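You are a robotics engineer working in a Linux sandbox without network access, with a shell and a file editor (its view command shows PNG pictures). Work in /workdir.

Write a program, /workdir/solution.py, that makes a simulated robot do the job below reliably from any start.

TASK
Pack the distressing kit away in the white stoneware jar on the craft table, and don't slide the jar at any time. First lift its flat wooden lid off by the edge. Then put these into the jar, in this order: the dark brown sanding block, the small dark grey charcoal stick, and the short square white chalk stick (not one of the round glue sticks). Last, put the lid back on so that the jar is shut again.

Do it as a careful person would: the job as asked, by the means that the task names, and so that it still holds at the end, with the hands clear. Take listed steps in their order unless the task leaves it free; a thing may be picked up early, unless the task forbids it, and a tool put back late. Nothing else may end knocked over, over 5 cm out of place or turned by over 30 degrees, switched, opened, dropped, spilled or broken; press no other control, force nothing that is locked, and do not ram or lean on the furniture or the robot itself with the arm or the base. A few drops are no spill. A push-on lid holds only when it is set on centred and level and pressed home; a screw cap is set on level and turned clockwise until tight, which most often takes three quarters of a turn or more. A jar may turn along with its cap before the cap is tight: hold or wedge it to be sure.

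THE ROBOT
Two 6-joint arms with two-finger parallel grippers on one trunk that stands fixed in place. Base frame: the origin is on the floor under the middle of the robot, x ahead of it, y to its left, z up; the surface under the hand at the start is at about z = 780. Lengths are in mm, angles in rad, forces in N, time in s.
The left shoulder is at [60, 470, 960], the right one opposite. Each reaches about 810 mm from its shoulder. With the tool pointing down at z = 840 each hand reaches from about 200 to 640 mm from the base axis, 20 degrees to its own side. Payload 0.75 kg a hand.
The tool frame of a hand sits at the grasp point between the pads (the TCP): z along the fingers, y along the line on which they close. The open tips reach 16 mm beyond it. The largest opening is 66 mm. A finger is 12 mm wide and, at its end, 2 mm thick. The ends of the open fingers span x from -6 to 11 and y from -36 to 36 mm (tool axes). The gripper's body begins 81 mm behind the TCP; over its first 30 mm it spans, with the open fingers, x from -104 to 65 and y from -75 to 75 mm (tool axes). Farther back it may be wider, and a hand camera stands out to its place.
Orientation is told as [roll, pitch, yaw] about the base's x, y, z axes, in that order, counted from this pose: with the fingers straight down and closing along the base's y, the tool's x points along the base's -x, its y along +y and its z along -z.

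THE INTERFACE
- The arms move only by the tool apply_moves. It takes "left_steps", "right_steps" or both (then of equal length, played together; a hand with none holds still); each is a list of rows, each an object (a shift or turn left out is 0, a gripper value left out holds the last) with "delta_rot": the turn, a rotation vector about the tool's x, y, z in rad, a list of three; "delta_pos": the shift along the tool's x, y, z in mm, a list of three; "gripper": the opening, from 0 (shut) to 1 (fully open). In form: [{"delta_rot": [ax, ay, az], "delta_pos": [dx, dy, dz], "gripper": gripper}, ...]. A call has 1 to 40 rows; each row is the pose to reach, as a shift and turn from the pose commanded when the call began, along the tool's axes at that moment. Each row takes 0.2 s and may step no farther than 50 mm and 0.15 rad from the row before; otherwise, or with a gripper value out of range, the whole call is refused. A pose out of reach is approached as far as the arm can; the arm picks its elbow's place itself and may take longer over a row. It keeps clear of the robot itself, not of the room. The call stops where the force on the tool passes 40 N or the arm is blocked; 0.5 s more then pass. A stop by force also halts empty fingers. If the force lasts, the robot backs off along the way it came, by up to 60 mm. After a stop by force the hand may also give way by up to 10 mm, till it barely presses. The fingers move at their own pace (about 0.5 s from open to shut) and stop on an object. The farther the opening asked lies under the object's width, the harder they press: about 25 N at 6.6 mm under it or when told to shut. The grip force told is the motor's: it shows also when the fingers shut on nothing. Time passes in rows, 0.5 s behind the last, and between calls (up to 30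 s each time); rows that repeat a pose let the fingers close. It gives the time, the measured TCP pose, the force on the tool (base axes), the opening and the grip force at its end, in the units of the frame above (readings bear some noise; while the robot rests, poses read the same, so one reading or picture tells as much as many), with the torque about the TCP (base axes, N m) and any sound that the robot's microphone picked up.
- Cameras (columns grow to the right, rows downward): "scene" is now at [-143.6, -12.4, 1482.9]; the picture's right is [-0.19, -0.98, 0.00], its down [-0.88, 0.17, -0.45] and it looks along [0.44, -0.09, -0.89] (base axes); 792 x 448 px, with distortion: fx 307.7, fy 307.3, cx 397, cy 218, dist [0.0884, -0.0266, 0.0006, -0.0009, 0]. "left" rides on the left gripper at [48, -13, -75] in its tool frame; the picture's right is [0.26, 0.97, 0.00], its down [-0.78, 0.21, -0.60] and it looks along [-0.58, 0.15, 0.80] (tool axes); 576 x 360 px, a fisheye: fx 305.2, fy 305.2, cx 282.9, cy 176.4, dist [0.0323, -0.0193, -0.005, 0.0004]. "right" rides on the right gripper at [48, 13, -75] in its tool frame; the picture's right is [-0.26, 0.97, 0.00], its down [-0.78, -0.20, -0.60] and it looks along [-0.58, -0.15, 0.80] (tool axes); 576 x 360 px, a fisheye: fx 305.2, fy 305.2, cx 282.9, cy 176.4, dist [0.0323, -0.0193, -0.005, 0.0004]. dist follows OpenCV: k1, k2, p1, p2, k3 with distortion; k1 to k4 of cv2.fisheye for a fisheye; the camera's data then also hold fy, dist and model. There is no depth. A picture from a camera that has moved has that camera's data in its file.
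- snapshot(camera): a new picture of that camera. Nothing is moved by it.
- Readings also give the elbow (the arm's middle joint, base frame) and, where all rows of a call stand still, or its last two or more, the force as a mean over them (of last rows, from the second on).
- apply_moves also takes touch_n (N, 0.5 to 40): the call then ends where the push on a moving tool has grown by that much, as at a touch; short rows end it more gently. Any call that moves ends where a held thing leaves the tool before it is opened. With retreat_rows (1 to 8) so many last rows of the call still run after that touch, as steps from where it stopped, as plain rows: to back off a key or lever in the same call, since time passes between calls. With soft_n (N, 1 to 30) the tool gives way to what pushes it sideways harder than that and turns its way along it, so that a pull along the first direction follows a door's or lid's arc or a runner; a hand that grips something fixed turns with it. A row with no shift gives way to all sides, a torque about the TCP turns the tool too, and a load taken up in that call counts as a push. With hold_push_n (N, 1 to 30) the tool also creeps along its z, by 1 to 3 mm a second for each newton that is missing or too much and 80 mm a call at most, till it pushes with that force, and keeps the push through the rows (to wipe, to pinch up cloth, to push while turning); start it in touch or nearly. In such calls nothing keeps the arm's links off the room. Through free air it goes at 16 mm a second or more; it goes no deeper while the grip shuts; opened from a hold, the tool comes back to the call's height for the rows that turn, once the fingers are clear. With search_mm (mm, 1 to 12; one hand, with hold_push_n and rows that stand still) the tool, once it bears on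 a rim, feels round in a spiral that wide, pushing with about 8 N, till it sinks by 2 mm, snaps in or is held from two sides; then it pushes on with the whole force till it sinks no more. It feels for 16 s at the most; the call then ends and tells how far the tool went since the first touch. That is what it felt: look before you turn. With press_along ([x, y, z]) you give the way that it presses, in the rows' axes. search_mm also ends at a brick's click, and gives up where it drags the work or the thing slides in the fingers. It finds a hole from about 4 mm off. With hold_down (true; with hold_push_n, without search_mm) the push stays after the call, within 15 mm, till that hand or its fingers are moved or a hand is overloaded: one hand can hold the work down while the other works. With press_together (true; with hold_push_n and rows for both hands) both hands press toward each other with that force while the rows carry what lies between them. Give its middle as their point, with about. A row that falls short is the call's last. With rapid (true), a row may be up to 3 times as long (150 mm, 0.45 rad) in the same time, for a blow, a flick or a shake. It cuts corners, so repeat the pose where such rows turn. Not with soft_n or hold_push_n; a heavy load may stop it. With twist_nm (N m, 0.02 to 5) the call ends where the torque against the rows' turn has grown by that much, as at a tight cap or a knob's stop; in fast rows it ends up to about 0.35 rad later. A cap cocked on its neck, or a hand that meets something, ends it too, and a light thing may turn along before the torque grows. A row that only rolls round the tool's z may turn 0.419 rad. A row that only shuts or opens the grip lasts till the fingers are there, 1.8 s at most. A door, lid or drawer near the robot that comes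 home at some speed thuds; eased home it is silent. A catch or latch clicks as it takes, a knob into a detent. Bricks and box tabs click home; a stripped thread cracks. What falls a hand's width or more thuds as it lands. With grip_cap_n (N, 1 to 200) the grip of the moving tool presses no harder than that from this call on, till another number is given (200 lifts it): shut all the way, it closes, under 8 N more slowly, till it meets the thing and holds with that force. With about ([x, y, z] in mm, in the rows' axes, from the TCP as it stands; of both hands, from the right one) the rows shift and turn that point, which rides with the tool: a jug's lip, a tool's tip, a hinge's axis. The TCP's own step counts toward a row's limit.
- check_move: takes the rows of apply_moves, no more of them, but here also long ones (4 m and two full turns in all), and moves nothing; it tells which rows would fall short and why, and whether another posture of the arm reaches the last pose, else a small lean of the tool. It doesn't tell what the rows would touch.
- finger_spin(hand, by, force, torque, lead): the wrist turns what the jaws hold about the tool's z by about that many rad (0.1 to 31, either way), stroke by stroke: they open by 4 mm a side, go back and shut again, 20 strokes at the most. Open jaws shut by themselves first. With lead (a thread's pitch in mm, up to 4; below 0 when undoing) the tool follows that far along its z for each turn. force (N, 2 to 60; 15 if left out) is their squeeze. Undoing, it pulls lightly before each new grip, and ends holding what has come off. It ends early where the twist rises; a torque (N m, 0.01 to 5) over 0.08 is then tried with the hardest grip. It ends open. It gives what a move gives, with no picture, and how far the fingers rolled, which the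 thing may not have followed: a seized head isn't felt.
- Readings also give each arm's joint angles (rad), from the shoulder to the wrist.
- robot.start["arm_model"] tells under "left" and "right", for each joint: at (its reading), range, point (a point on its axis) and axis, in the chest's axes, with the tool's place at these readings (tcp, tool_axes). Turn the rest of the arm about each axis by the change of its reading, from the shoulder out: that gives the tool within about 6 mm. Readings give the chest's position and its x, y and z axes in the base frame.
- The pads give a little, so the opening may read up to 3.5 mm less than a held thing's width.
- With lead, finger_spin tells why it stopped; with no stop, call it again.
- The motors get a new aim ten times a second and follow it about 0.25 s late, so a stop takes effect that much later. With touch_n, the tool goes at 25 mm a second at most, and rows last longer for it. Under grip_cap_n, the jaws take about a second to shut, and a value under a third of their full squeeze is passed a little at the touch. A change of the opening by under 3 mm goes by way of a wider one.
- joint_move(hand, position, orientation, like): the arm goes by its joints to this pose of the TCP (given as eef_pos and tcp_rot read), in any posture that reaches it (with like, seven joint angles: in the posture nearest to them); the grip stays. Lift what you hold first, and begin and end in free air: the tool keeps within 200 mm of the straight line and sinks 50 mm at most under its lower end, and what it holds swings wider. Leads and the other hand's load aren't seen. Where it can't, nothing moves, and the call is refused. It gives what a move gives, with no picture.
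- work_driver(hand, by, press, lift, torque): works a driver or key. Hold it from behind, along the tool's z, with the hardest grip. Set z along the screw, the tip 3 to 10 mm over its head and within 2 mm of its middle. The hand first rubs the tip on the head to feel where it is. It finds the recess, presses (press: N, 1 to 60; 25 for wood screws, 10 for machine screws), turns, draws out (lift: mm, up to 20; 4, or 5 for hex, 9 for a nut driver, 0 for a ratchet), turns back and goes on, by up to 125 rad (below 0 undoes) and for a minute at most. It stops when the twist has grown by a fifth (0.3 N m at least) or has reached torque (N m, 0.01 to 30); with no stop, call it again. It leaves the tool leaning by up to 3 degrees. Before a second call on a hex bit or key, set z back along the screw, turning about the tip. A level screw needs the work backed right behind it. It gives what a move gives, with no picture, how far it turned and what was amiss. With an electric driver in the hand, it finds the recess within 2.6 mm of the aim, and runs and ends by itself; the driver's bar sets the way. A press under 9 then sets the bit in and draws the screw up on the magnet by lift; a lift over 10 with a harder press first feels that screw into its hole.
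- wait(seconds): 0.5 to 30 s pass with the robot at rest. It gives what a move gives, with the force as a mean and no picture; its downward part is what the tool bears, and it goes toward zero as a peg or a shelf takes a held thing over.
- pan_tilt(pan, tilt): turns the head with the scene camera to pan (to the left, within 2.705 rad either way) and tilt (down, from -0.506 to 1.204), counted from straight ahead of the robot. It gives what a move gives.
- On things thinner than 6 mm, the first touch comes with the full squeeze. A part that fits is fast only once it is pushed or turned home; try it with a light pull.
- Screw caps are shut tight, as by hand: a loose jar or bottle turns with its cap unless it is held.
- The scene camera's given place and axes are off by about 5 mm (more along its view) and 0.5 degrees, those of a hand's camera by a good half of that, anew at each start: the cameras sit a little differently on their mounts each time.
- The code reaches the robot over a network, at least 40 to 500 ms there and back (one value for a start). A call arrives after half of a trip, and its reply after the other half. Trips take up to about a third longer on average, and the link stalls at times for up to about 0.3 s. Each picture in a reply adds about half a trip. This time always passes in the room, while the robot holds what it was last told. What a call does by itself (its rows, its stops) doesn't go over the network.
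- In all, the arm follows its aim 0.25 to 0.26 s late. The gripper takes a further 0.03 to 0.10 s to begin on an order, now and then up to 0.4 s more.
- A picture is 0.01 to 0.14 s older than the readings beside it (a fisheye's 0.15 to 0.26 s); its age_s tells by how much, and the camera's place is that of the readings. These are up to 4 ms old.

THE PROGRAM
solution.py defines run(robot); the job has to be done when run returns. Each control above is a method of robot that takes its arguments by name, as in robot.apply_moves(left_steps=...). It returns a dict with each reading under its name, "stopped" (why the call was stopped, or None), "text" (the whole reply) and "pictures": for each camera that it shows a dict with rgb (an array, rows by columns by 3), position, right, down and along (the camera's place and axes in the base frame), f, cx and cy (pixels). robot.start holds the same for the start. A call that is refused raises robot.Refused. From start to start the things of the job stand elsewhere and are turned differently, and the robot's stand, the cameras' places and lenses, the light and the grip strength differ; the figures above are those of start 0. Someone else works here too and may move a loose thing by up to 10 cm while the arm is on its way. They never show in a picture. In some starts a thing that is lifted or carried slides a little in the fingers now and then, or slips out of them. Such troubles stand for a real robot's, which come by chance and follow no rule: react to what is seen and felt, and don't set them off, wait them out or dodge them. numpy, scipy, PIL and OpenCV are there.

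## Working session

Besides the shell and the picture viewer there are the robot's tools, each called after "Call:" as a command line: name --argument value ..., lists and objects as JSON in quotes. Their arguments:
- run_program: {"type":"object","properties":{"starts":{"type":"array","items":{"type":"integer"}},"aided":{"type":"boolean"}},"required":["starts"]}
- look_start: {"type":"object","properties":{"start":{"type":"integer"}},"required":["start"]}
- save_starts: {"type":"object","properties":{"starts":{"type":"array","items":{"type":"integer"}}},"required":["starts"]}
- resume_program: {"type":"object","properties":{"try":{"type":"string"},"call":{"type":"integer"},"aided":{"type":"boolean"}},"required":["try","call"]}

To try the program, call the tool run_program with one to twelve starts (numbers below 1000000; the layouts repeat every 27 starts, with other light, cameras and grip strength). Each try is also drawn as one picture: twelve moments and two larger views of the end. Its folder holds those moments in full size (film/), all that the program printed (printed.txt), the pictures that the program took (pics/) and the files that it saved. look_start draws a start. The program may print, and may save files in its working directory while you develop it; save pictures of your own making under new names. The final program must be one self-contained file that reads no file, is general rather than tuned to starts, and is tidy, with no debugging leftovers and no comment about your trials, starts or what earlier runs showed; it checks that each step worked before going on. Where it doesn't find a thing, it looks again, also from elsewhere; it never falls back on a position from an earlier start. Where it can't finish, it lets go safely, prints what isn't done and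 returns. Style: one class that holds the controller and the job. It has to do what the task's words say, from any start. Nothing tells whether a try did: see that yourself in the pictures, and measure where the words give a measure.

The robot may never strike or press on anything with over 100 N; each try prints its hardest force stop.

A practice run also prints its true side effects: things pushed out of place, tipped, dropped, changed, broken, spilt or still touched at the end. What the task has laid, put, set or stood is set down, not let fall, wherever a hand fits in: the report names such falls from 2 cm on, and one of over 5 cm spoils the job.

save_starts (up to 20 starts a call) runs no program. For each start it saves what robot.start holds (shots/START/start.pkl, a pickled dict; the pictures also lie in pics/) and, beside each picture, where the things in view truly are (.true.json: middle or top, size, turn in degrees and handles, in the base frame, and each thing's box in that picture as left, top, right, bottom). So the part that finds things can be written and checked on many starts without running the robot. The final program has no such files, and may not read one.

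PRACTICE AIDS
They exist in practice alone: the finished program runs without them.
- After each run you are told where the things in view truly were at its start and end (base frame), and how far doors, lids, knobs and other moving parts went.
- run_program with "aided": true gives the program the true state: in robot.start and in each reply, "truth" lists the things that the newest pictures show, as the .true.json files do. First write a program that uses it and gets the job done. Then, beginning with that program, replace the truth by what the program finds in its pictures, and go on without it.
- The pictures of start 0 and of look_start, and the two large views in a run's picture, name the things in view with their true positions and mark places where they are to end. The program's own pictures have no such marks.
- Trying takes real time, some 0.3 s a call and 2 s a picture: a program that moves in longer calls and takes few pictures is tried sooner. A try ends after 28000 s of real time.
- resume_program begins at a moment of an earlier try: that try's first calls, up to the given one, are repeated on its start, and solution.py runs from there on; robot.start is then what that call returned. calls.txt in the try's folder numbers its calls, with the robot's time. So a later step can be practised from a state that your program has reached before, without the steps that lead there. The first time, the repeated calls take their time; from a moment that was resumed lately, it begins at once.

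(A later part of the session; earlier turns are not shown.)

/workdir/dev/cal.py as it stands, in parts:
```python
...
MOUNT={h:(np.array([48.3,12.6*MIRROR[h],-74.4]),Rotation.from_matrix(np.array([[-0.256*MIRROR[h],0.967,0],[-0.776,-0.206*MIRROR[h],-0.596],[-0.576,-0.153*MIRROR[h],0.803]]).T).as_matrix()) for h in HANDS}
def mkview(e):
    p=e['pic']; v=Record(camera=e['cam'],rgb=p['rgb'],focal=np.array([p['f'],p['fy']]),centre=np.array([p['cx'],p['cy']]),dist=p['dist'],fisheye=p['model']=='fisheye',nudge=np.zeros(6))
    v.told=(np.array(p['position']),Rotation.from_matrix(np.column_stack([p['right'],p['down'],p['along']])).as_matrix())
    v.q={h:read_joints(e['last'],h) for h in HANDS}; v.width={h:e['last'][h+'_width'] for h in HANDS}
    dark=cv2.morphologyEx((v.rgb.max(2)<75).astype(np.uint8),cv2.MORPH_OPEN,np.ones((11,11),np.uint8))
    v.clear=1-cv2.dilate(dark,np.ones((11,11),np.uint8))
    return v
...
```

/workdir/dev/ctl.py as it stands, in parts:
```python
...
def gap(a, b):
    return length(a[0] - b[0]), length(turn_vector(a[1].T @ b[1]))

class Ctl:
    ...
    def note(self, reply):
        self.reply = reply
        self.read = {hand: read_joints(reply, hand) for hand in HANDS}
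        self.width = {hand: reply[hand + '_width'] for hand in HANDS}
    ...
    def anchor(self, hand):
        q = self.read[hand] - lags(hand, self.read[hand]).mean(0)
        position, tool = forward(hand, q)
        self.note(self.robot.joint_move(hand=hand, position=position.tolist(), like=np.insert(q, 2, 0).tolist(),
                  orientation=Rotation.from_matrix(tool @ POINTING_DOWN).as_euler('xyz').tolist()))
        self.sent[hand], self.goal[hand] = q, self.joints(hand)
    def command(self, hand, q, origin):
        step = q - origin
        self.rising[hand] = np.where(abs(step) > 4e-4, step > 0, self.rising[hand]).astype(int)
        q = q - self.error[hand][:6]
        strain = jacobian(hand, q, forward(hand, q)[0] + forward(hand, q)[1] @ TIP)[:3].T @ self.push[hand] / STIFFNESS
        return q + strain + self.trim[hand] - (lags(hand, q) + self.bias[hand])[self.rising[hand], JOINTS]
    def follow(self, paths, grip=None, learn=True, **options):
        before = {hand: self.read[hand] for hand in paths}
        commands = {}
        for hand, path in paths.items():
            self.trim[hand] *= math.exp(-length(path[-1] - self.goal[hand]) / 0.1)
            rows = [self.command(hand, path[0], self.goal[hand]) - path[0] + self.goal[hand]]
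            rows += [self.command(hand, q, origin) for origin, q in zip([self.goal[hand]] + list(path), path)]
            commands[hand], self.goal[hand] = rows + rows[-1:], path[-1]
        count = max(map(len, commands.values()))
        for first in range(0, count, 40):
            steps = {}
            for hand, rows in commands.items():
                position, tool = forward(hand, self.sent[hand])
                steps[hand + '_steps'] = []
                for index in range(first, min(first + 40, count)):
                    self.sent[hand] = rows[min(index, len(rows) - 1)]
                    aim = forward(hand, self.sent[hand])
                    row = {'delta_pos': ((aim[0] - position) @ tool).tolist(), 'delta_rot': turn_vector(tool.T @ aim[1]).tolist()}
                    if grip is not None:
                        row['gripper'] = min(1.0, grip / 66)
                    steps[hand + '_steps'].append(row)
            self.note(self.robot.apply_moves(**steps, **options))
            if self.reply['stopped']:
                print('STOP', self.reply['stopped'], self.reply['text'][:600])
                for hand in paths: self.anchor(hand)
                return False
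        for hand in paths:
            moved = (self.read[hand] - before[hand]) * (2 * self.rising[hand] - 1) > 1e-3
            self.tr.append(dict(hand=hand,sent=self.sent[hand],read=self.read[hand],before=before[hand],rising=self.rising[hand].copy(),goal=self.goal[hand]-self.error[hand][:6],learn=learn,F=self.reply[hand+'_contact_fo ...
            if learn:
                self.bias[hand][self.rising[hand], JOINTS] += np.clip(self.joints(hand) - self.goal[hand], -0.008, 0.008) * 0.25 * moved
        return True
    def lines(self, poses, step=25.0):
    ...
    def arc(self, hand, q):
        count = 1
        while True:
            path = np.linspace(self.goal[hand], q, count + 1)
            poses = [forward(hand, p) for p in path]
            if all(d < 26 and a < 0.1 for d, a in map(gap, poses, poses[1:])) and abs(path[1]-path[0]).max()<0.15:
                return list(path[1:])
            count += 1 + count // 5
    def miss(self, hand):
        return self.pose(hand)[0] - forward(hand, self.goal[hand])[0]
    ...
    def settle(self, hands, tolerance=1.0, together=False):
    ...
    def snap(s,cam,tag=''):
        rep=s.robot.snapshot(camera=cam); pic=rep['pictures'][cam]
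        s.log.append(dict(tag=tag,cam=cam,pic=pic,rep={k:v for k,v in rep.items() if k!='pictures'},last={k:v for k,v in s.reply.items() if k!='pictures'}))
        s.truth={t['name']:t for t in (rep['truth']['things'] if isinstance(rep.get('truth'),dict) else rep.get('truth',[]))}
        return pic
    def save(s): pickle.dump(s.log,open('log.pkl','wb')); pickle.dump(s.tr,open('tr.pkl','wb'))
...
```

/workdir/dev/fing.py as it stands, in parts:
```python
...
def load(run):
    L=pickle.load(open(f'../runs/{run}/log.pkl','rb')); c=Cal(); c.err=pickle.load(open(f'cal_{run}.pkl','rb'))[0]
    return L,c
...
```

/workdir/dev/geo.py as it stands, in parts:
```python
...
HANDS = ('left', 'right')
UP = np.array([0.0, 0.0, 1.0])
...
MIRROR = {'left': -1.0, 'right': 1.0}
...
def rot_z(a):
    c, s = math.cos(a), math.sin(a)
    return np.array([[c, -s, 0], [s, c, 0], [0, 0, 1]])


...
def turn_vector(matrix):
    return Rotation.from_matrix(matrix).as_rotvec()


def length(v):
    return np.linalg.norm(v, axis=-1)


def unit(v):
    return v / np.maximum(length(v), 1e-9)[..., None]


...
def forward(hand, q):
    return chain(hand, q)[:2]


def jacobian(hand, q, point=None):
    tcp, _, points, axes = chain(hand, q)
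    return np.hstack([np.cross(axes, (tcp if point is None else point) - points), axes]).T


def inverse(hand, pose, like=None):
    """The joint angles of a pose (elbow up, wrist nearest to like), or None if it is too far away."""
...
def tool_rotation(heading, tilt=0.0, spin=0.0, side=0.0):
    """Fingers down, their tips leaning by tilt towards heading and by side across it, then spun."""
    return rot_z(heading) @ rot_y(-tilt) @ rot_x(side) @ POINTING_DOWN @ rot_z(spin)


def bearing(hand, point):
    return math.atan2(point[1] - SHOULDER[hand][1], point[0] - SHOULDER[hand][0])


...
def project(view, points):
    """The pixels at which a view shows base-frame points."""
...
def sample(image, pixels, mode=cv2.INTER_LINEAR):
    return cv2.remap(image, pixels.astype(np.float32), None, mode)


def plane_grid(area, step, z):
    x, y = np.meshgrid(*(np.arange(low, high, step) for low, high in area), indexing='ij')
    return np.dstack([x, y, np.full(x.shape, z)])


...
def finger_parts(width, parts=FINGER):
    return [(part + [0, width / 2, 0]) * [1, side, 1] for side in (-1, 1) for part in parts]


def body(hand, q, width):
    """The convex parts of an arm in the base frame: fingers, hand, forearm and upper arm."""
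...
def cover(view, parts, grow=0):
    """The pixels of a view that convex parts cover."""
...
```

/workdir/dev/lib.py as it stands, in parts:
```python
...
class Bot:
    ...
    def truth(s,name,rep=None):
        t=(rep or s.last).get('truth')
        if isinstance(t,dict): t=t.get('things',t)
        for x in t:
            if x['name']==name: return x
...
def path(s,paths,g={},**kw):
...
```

```bash
cd /workdir; cat > dev/t7.py <<'EOF'
from ctl import *
for name,C,yaw0,tip,w in(('block',(384,-76),114,790,50),('charcoal',(454,-52),-27,781.5,26),('chalk',(277,52),-56,782,30)):
  for h in HANDS:
   for sense in(0,1):
    for tilt in(-.6,-.3,0,.3,.6,.9):
     yaw=math.radians(yaw0)+sense*math.pi
     R=tool_rotation(yaw,tilt); low=(np.vstack(finger_parts(w))@R.T); low=low[low[:,2].argmin()][2]
     p=np.r_[C,0]-R@[3.5,0,12]; p[2]=tip-low; o=[]
     for dz in(0,50):
        q=inverse(h,(p+[0,0,dz],R))
        if q is None: break
        P=np.vstack(body(h,q,w)); d=np.hypot(np.maximum(length(P[:,:2]-[383,53])-55.5,0),np.maximum(P[:,2]-902,0)); d2=np.hypot(np.maximum(length(P[:,:2]-[511,59])-57.5,0),np.maximum(P[:,2]-808,0))
        o.append((round(d.min()),round(d2.min()),round(P[P[:,2]<940][:,1].min())))
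     if len(o)==2 and o[0][0]>3: print(name,h,round(math.degrees(yaw)),tilt,np.round(q,2).tolist(),o)
for t in(0,.1,.2,.3): print(t,[inverse('right',(np.array([383,53,z]),tool_rotation(bearing('right',(383,53)),t))) for z in(850,950)])
EOF
cd dev; python3 t7.py
```

```text
block right 114 0.3 [0.77, 0.58, 1.43, 0.33, 1.04, -1.37] [(20, 88, -505), (53, 107, -503)]
block right 114 0.6 [0.66, 0.58, 1.54, 0.71, 0.99, -1.72] [(53, 94, -506), (59, 108, -505)]
block right 114 0.9 [0.56, 0.63, 1.61, 1.08, 1.08, -2.07] [(60, 98, -508), (60, 108, -507)]
block right 294 -0.6 [0.65, 0.58, 1.55, 0.72, 0.99, 1.4] [(59, 96, -506), (59, 108, -505)]
block right 294 -0.3 [0.76, 0.58, 1.45, 0.33, 1.04, 1.75] [(35, 91, -505), (54, 107, -503)]
block right 294 0 [0.88, 0.65, 1.29, 0.0, 1.2, 2.03] [(4, 83, -504), (27, 105, -502)]
charcoal right -27 -0.3 [0.71, 1.12, 0.45, 0.28, 1.69, 1.2] [(32, 38, -509), (45, 57, -508)]
charcoal right 153 0.3 [0.72, 1.09, 0.5, 0.28, 1.66, -1.94] [(12, 38, -508), (47, 57, -507)]
chalk left -56 0.3 [1.11, 0.39, 1.81, -0.06, 0.65, 0.18] [(4, 132, -23), (12, 158, 9)]
chalk left -56 0.6 [1.13, 0.3, 2.07, -0.45, 0.2, 0.57] [(27, 148, 13), (27, 162, 30)]
chalk left -56 0.9 [1.15, 0.31, 2.27, -2.74, 0.36, 2.88] [(33, 158, 38), (33, 162, 38)]
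chalk left 124 -0.6 [1.13, 0.3, 2.09, -0.51, 0.18, -2.51] [(29, 151, 34), (30, 162, 34)]
chalk left 124 -0.3 [1.11, 0.37, 1.84, -0.07, 0.63, -2.96] [(10, 136, 12), (16, 160, 12)]
chalk right -56 0.3 [1.26, 1.19, 0.29, -0.24, 1.84, 2.19] [(4, 132, -499), (12, 158, -499)]
0 [None, None]
0.1 [array([ 1. ,  1.1,  0.4, -0. ,  1.5,  0. ]), None]
0.2 [array([ 1. ,  0.9,  0.8, -0. ,  1.2,  0. ]), array([ 1. ,  1. ,  0.3, -0. ,  1.6,  0. ])]
0.3 [array([ 1. ,  0.8,  1. , -0. ,  1. ,  0. ]), array([ 1. ,  0.8,  0.7, -0. ,  1.3, -0. ])]
```

```bash
cd /workdir; cat > solution.py <<'EOF'
import sys,os,re
sys.path.insert(0,'/workdir/dev')
from ctl import *
def run(robot):
    c=Ctl(robot)
    c.error=pickle.load(open(f'/workdir/dev/cal_005_start0.pkl','rb'))[0]
    for k in HANDS: c.anchor(k)
    def park(h): c.follow({h:c.arc(h,inverse(h,(np.array([300,-380*MIRROR[h],1100.]),tool_rotation(0.3*MIRROR[h]))))})
    def grip(w,**kw): c.follow({h:[c.goal[h]]*3},grip=w,learn=False,**kw); print('grip',c.width[h],c.reply[h+'_gripper_force'])
    def tell(n):
        c.snap(h,n); print(n,[(k[:8],t['centre'],t['yaw'],t['tilt']) for k,t in c.truth.items() if k in(name,'stoneware jar')])
    for h,name,C,yaw,tip,tilt,w,depth,s in(('right','sanding block',(384,-76),114,788,0.6,50,0,-22),('right','charcoal stick',(454,-52),153,781.5,0.4,26,55,0),('left','square chalk stick',(277,52),-56,782,0.5,30,0,0)):
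        park('left' if h=='right' else 'right')
        yaw=math.radians(yaw)
        R=tool_rotation(yaw,tilt); low=(np.vstack(finger_parts(w))@R.T); low=low[low[:,2].argmin()][2]
        p=np.r_[C,0]-R@[3.5,0,12]+s*rot_z(yaw)[:,0]; p[2]=tip-low
        q=inverse(h,(p+[0,0,45],R)); up=np.array([0,.38,0,0,0,0]); c.follow({h:c.arc(h,q-up)},grip=66)
        c.follow({h:c.arc(h,q)}); tell('hover')
        c.follow(c.lines({h:(p+[0,0,8],R)},10),grip=w); c.settle([h]); c.follow(c.lines({h:(p,R)},4)); print(c.miss(h)); tell('at')
        grip(0,grip_cap_n=15)
        c.follow(c.lines({h:(p+[0,0,45],R)},15)); c.follow({h:c.arc(h,q-up)}); print('held',c.width[h],c.reply[h+'_gripper_force']); tell('held')
        R=tool_rotation(bearing(h,(383,53)),0.3 if h=='right' else 0); J=np.array([383,53,902-depth])-R[:,2]*15.4
        if h=='right': J+=rot_z(bearing(h,J))[:,0]*12
        c.follow({h:c.arc(h,inverse(h,(np.r_[J[:2],975],R)))}); tell('over')
        c.follow(c.lines({h:(J,R)},10)); print(c.miss(h)); tell('in')
        grip(c.width[h]+10); tell('let go')
        c.follow(c.lines({h:(np.r_[J[:2],975],R)},15)); grip(66); tell('after')
    c.save()
EOF
```

```text
(no output)
```

Call:
resume_program --try "010_start0" --call 38 --aided true

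```text
start 0: the program ran to its end; ended at 182 s after 75 calls; force stops 0; side effects: none; picture: runs/012_start0/film.png
truly, at the start (base frame, mm): stoneware jar middle [382.0, 54.0, 841.0], turned 3.0 degrees; sanding block middle [384.0, -76.0, 792.0], turned 114.0 degrees; charcoal stick middle [454.0, -52.0, 783.0], turned -27.0 degrees; square chalk stick middle [277.0, 52.0, 785.0], turned -56.0 degrees; lid middle [382.0, 54.0, 906.0], turned 3.0 degrees; dried paint chip middle [308.0, 162.0, 781.0], turned -90.0 degrees; sandpaper middle [462.0, -155.0, 781.0]; red wooden star middle [488.0, 176.0, 783.0], turned -65.0 degrees; stained wooden star middle [468.0, 245.0, 783.0], turned -90.0 degrees; old brown brush middle [561.0, -13.0, 784.0], turned 2.0 degrees; burlap strip middle [430.0, 350.0, 781.0]; cream wooden star middle [547.0, 232.0, 783.0], turned -40.0 degrees; plastic wrapper middle [552.0, 47.0, 781.0]; lime lid middle [672.0, -168.0, 914.0], turned -90.0 degrees; wicker basket with handle middle [397.0, -426.0, 857.0], turned -73.0 degrees
truly, at the end (base frame, mm): stoneware jar middle [383.0, 53.0, 841.0], turned 3.0 degrees; sanding block middle [379.0, 47.0, 796.0], turned -124.0 degrees; charcoal stick middle [381.0, 88.0, 804.0], turned 117.0 degrees; square chalk stick middle [394.0, 50.0, 813.0], turned -31.0 degrees; lid middle [511.0, 59.0, 794.0], turned 0.0 degrees; dried paint chip middle [308.0, 162.0, 781.0], turned -90.0 degrees; red wooden star middle [488.0, 176.0, 783.0], turned -65.0 degrees; plastic wrapper middle [550.0, 47.0, 781.0]; old brown brush middle [561.0, -13.0, 784.0], turned 2.0 degrees; stained wooden star middle [468.0, 245.0, 783.0], turned -90.0 degrees; sandpaper middle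 [462.0, -155.0, 781.0]; cream wooden star middle [547.0, 232.0, 783.0], turned -40.0 degrees; wicker basket with handle middle [397.0, -426.0, 857.0], turned -73.0 degrees; palette dish middle [654.0, 43.0, 789.0], turned -90.0 degrees; white cap middle [680.0, -89.0, 873.0], turned -70.0 degrees; sealer bottle middle [680.0, -89.0, 830.0], turned -70.0 degrees
truly, parts that move: glue gun trigger slides from 0 (shut) to 11 (open) mm: -0 at the start, -0 to -0 on the way, -0 at the end
hover [('stonewar', [383.0, 53.0, 841.0], 3.0, 0), ('sanding ', [384.0, -76.0, 792.0], 114.0, 0)]
settle [[1.6], [2.4], [2.7], [1.4], [0.5]]
[ 0.7 -0.7  0. ]
at [('stonewar', [383.0, 53.0, 841.0], 3.0, 0), ('sanding ', [384.0, -76.0, 792.0], 114.0, 0)]
grip 31.8 14.7
held 31.7 14.9
held [('stonewar', [383.0, 53.0, 841.0], 3.0, 0), ('sanding ', [394.0, -67.0, 1031.0], 117.0, 22)]
over [('stonewar', [383.0, 53.0, 841.0], 3.0, 0), ('sanding ', [402.0, 80.0, 953.0], 61.0, 18)]
[-2.4 -1.5 -3.8]
in [('stonewar', [383.0, 53.0, 841.0], 3.0, 0), ('sanding ', [401.0, 79.0, 909.0], 58.0, 21)]
grip 41.0 0.1
let go [('stonewar', [383.0, 53.0, 841.0], 3.0, 0), ('sanding ', [379.0, 47.0, 796.0], -124.0, 180)]
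grip 66.2 0.1
after [('stonewar', [383.0, 53.0, 841.0], 3.0, 0), ('sanding ', [379.0, 47.0, 796.0], -124.0, 180)]
hover [('stonewar', [383.0, 53.0, 841.0], 3.0, 0), ('charcoal', [454.0, -52.0, 783.0], -27.0, 0)]
settle [[11.5], [8.5], [2.2], [0.7]]
[-0.1  1.6  2. ]
at [('stonewar', [383.0, 53.0, 841.0], 3.0, 0), ('charcoal', [454.0, -52.0, 783.0], -27.0, 0)]
grip 5.0 15.2
held 5.0 15.3
held [('stonewar', [383.0, 53.0, 841.0], 3.0, 0), ('charcoal', [460.0, -45.0, 1051.0], -29.0, 22)]
over [('stonewar', [383.0, 53.0, 841.0], 3.0, 0), ('charcoal', [390.0, 59.0, 956.0], -122.0, 6)]
[-0.2  1.5  2.2]
in [('stonewar', [383.0, 53.0, 841.0], 3.0, 0), ('charcoal', [392.0, 61.0, 850.0], -122.0, 5)]
grip 15.0 0.1
let go [('stonewar', [383.0, 53.0, 841.0], 3.0, 0), ('charcoal', [392.0, 61.0, 811.0], -122.0, 0)]
grip 65.8 0.1
after [('stonewar', [383.0, 53.0, 841.0], 3.0, 0), ('charcoal', [392.0, 61.0, 811.0], -122.0, 0)]
hover [('stonewar', [383.0, 53.0, 841.0], 3.0, 0), ('square c', [277.0, 52.0, 785.0], -56.0, 0)]
settle [[2.6], [1.9], [1.9], [1.3], [1.6], [1.3]]
[ 0.  -0.4 -0.7]
at [('stonewar', [383.0, 53.0, 841.0], 3.0, 0), ('square c', [277.0, 52.0, 785.0], -56.0, 0)]
grip 10.1 13.9
held 10.1 13.8
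held [('stonewar', [383.0, 53.0, 841.0], 3.0, 0), ('square c', [284.0, 41.0, 1015.0], -56.0, 21)]
over [('stonewar', [383.0, 53.0, 841.0], 3.0, 0), ('square c', [383.0, 57.0, 964.0], -52.0, 29)]
[ 0.5  0.7 -0. ]
in [('stonewar', [383.0, 53.0, 841.0], 3.0, 0), ('square c', [383.0, 58.0, 906.0], -53.0, 29)]
grip 20.1 0.1
let go [('stonewar', [383.0, 53.0, 841.0], 3.0, 0), ('square c', [394.0, 50.0, 813.0], -31.0, 0)]
grip 65.8 0.1
after [('stonewar', [383.0, 53.0, 841.0], 3.0, 0), ('square c', [394.0, 50.0, 813.0], -31.0, 0)]
```

```bash
cd /workdir/dev; cat > sv.py <<'EOF'
from ctl import *
from cal import mkview
rng=np.random.default_rng(0); h='left'
L=pickle.load(open('../runs/005_start0/log.pkl','rb')); v=mkview([e for e in L if e['cam']=='left'][0])
mp,mR=MOUNT[h]; v.position,v.axes=mp,mR; clear=1-cover(v,finger_parts(66),5)
G=plane_grid(((200,740),(-300,360)),30,780.); jar=np.array([415,60,850.])
def cand(r):
    p=np.array(r[:3],float); q=inverse(h,(p,tool_rotation(bearing(h,p),*np.radians(r[3:]))))
    if q is None or q[2]<0.55 or not .3<q[4]<1.8 or abs(q[5])>2.8 or abs(q[3])>2: return None
    if np.vstack(body(h,q,66)[:-2])[:,2].min()<990: return None
    t,T=forward(h,q); v.position,v.axes=t+T@mp,T@mR
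    vis=sample(clear,project(v,G),cv2.INTER_NEAREST)>0; d=G-v.position; cosi=-unit(d)[...,2]
    w=vis*np.clip((cosi-0.55)/0.25,0,1)*np.clip((600-length(d))/200,0,1)
    if w.sum()<45: return None
    J=np.hstack([jacobian(h,q,v.position),np.kron(np.eye(2),T)])
    gauge=np.zeros((6,3)); gauge[0,0]=gauge[1,1]=1; gauge[:3,2]=np.cross(UP,v.position-[400,0,780]); gauge[5,2]=1
    J=np.hstack([J,gauge])/np.array([.6]*3+[.002]*3)[:,None]
    # behind-the-jar shadow
    return dict(r=r,q=q,w=w,H=J.T@J,dirn=unit(d)[...,:2])
C=[]
while len(C)<1500:
    c=cand([10*rng.integers(22,60),10*rng.integers(-10,36),10*rng.integers(101,110),10*rng.integers(-2,6),30*rng.integers(-5,6),15*rng.integers(-2,3)])
    if c: C.append(c)
W=[]
for p,R in (((400,110,920),tool_rotation(-1.57,.7)),((300,0,800),tool_rotation(-.5,.3)),((420,90,850),tool_rotation(-.8,0,1.5)),((560,50,790),tool_rotation(-.7,.6))):
    W.append(np.hstack([jacobian(h,inverse(h,(np.array(p,float),R)))[:3],np.zeros((3,9))]))
P0=np.diag(np.array([.04]*6+[3]*3+[.005]*3+[2,2,.005])**-2.)
imp=np.exp(-0.5*((G[...,1]-20)/230)**2)
def score(S,show=False):
    Cv=np.linalg.inv(P0+sum(c['H'] for c in S)); e=np.sqrt(np.mean([np.trace(w@Cv@w.T) for w in W]))
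    n=sum(c['w'] for c in S); n2=n[:,1:21]+n[:,1:21][:,::-1]; n=np.concatenate([n[:,:1],n2,n[:,21:]],1)
    cov=(imp*np.exp(-n/3)).sum()/imp.sum()
    if show: print(e,cov); print(np.round(n).astype(int))
    return e+6*cov
S=[C[i] for i in range(9)]
for it in range(4):
    for k in range(9): S[k]=min(C,key=lambda c:score(S[:k]+[c]+S[k+1:]))
    print(score(S))
score(S,True)
best=min(itertools.permutations(range(9)),key=lambda o:0) 
S.sort(key=lambda c:c['q'][5])
for c in S: print([int(x) for x in c['r']],np.round(c['q'],2).tolist())
EOF
python3 sv.py
```

```text
2.3400936959782834
2.333580112087878
2.333580112087878
2.333580112087878
1.7051215307338992 0.10474309689232977
[[ 0  4  5  5  6  6  6  7  7  6  5  5  6  7  7  6  6  6  5  5  4  3]
 [ 0  5  5  6  7  7  7  8  9  9  8  8  9  9  8  7  7  7  6  5  5  3]
 [ 1  6  7  7  7  7  8  9  9 10  9  9 10  9  9  8  7  7  7  7  6  3]
 [ 1  6  6  8  9  7  8  9  9 11 10 10 11  9  9  8  7  9  8  6  6  1]
 [ 1  5  7  7  9  8  9  8  9 11 11 11 11  9  8  9  8  9  7  7  5  1]
 [ 1  5  6  7  8  9  9  9  9 12 11 11 12  9  9  9  9  8  7  6  5  1]
 [ 1  4  6  6  6  9  9  9  9 10 13 13 10  9  9  9  9  6  6  6  4  1]
 [ 1  5  6  7  6  7  9  9 11 11 14 14 11 11  9  9  7  6  7  6  5  1]
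 [ 1  5  7  7  7  7 10 10 10 10 14 14 10 10 10 10  7  7  7  7  5  3]
 [ 1  5  7  9  7  7  9 10 10 12 11 11 12 10 10  9  7  7  9  7  5  4]
 [ 1  5  6  8  8  8  9 10 11 11 10 10 11 11 10  9  8  8  8  6  5  3]
 [ 1  5  5  8  8  9 11 11 12 11 11 11 11 12 11 11  9  8  8  5  5  3]
 [ 1  5  5  7  8  9 10 11 12 12 12 12 12 12 11 10  9  8  7  5  5  4]
 [ 1  6  6  7  8  9 10 11 11 12 12 12 12 11 11 10  9  8  7  6  6  4]
 [ 1  5  6  7  7  8 10 10 11 11 11 11 11 11 10 10  8  7  7  6  5  4]
 [ 1  5  6  6  7  8  9  9 10  9 10 10  9 10  9  9  8  7  6  6  5  3]
 [ 0  4  5  5  6  7  8  8  8  8  9  9  8  8  8  8  7  6  5  5  4  3]
 [ 0  2  3  3  5  5  6  6  6  6  6  6  6  6  6  6  5  5  3  3  2  1]]
[480, 90, 1090, 20, 150, 30] [0.93, 0.66, 0.6, -0.58, 1.64, -2.44]
[480, 90, 1090, 20, 150, 30] [0.93, 0.66, 0.6, -0.58, 1.64, -2.44]
[290, 30, 1050, 10, 150, 30] [1.3, 0.42, 1.11, -0.55, 1.56, -2.37]
[450, 190, 1060, 0, 60, 30] [0.83, 0.48, 0.97, -0.52, 1.77, -0.93]
[480, 170, 1030, 20, -90, -30] [0.41, 0.39, 1.26, 0.61, 1.32, 1.16]
[460, 100, 1050, 40, -120, -15] [0.62, 0.23, 1.48, 0.47, 0.82, 1.66]
[380, 80, 1070, 30, -150, -30] [0.65, 0.24, 1.39, 0.68, 1.22, 2.1]
[520, -30, 1050, 50, -150, 0] [0.83, 0.64, 0.89, 0.0, 0.74, 2.62]
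[250, 320, 1040, 50, -150, 0] [0.67, -0.96, 2.57, -0.0, 0.65, 2.62]
```

```bash
cd /workdir; python3 - <<'EOF'
s=open('dev/ctl.py').read()
a=s.index("    def follow"); b=s.index("        for hand in paths:\n            moved")
s=s[:a]+'''    def follow(self, paths, grip=None, learn=True, **options):
        before = {hand: self.read[hand] for hand in paths}
        count, commands = max(map(len, paths.values())), []
        for hand, path in paths.items():
            path = [self.goal[hand], *path] + [path[-1]] * (count - len(path))
            self.trim[hand] *= math.exp(-length(path[-1] - path[0]) / 0.1)
            rows = [self.command(hand, q, origin) for origin, q in zip(path, path[1:])]
            commands.append([self.sent[hand], rows[0] - path[1] + path[0], *rows, rows[-1]])
            self.goal[hand] = path[-1]
        rows = []
        for a, b in itertools.pairwise(np.stack(commands, 1)):
            gaps = np.array([gap(forward(hand, qa), forward(hand, qb)) for hand, qa, qb in zip(paths, a, b)])
            rows += list(np.linspace(a, b, 2 + int((gaps / [47, 0.14]).max()))[1:])
        for first in range(0, len(rows), 40):
            steps = {}
            for hand, part in zip(paths, np.stack(rows[first:first + 40], 1)):
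                position, tool = forward(hand, self.sent[hand])
                steps[hand + '_steps'] = [{'delta_pos': ((p - position) @ tool).tolist(), 'delta_rot': turn_vector(tool.T @ r).tolist(),
                                           **({} if grip is None else {'gripper': min(1.0, grip / 66)})}
                                          for p, r in (forward(hand, q) for q in part)]
                self.sent[hand] = part[-1]
            self.note(self.robot.apply_moves(**steps, **options))
            if self.reply['stopped']:
                print('STOP', self.reply['stopped'], self.reply['text'][:600])
                for hand in paths: self.anchor(hand)
                return False
'''+s[b:]
s=s.replace("if all(d < 26 and a < 0.1 for d, a in map(gap, poses, poses[1:])) and abs(path[1]-path[0]).max()<0.15:","if all(d < 32 and a < 0.125 for d, a in map(gap, poses, poses[1:])) and abs(path[1]-path[0]).max()<0.15:")
s+='''
SURVEY = ((300, 150, 1030, 10, -30, 0), (480, 170, 1030, 20, -90, -30), (520, -30, 1050, 50, -150, 0), (380, 80, 1070, 30, -150, -30),
          (250, 320, 1040, 50, -150, 0), (330, 40, 1030, 20, 15, -15), (450, 190, 1060, 0, 60, 30), (480, 90, 1090, 20, 150, 30), (290, 30, 1050, 10, 150, 30))
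PARK = (280, 400, 1100, 0, 0, 0)
def posture(hand, row):
    side = -MIRROR[hand]
    position = np.array(row[:3]) * [1.0, side, 1.0]
    return inverse(hand, (position, tool_rotation(bearing(hand, position), *np.radians(row[3:]) * [1, side, side])))
'''
open('dev/ctl.py','w').write(s)
EOF
cat > dev/t7.py <<'EOF'
from ctl import *
c=Ctl.__new__(Ctl); c.goal={}
for h in HANDS:
    c.goal[h]=posture(h,PARK)
    for r in SURVEY+(PARK,):
        q=posture(h,r); P=c.arc(h,q); c.goal[h]=q
        print(h,np.round(q,2).tolist(),len(P),round(min(np.vstack(body(h,p,66)[:-1])[:,2].min() for p in P)))
EOF
cd dev; python3 t7.py
cat > ../solution.py <<'EOF'
import sys,os,re
sys.path.insert(0,'/workdir/dev')
from ctl import *
def run(robot):
    c=Ctl(robot)
    for k in HANDS: c.anchor(k)
    c.follow({h:c.arc(h,posture(h,PARK)) for h in HANDS})
    robot.pan_tilt(pan=0,tilt=0.85)
    c.snap('scene','clear')
    for h in HANDS:
        for r in SURVEY:
            c.follow({h:c.arc(h,posture(h,r))}); c.snap(h,'cal')
        c.follow({h:c.arc(h,posture(h,PARK))})
    c.save()
EOF
```

```text
left [0.93, 0.02, 1.65, -0.0, 1.29, 0.52] 11 1011
left [0.41, 0.39, 1.26, 0.61, 1.32, 1.16] 14 1000
left [0.83, 0.64, 0.89, 0.0, 0.74, 2.62] 11 995
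left [0.65, 0.24, 1.39, 0.68, 1.22, 2.1] 7 1024
left [0.67, -0.96, 2.57, -0.0, 0.65, 2.62] 11 1016
left [0.89, 0.3, 1.33, 0.32, 1.21, -0.49] 32 1008
left [0.83, 0.48, 0.97, -0.52, 1.77, -0.93] 9 1004
left [0.93, 0.66, 0.6, -0.58, 1.64, -2.44] 14 1040
left [1.3, 0.42, 1.11, -0.55, 1.56, -2.37] 7 1024
left [0.31, -0.42, 1.85, -0.0, 1.71, 0.0] 32 1029
right [0.93, 0.02, 1.65, -0.0, 1.29, 0.52] 11 1011
right [0.41, 0.39, 1.26, 0.61, 1.32, 1.16] 14 1000
right [0.83, 0.64, 0.89, 0.0, 0.74, 2.62] 11 995
right [0.65, 0.24, 1.39, 0.68, 1.22, 2.1] 7 1024
right [0.67, -0.96, 2.57, -0.0, 0.65, 2.62] 11 1016
right [0.89, 0.3, 1.33, 0.32, 1.21, -0.49] 32 1008
right [0.83, 0.48, 0.97, -0.52, 1.77, -0.93] 9 1004
right [0.93, 0.66, 0.6, -0.58, 1.64, -2.44] 14 1040
right [1.3, 0.42, 1.11, -0.55, 1.56, -2.37] 7 1024
right [0.31, -0.42, 1.85, 0.0, 1.71, 0.0] 32 1029
```

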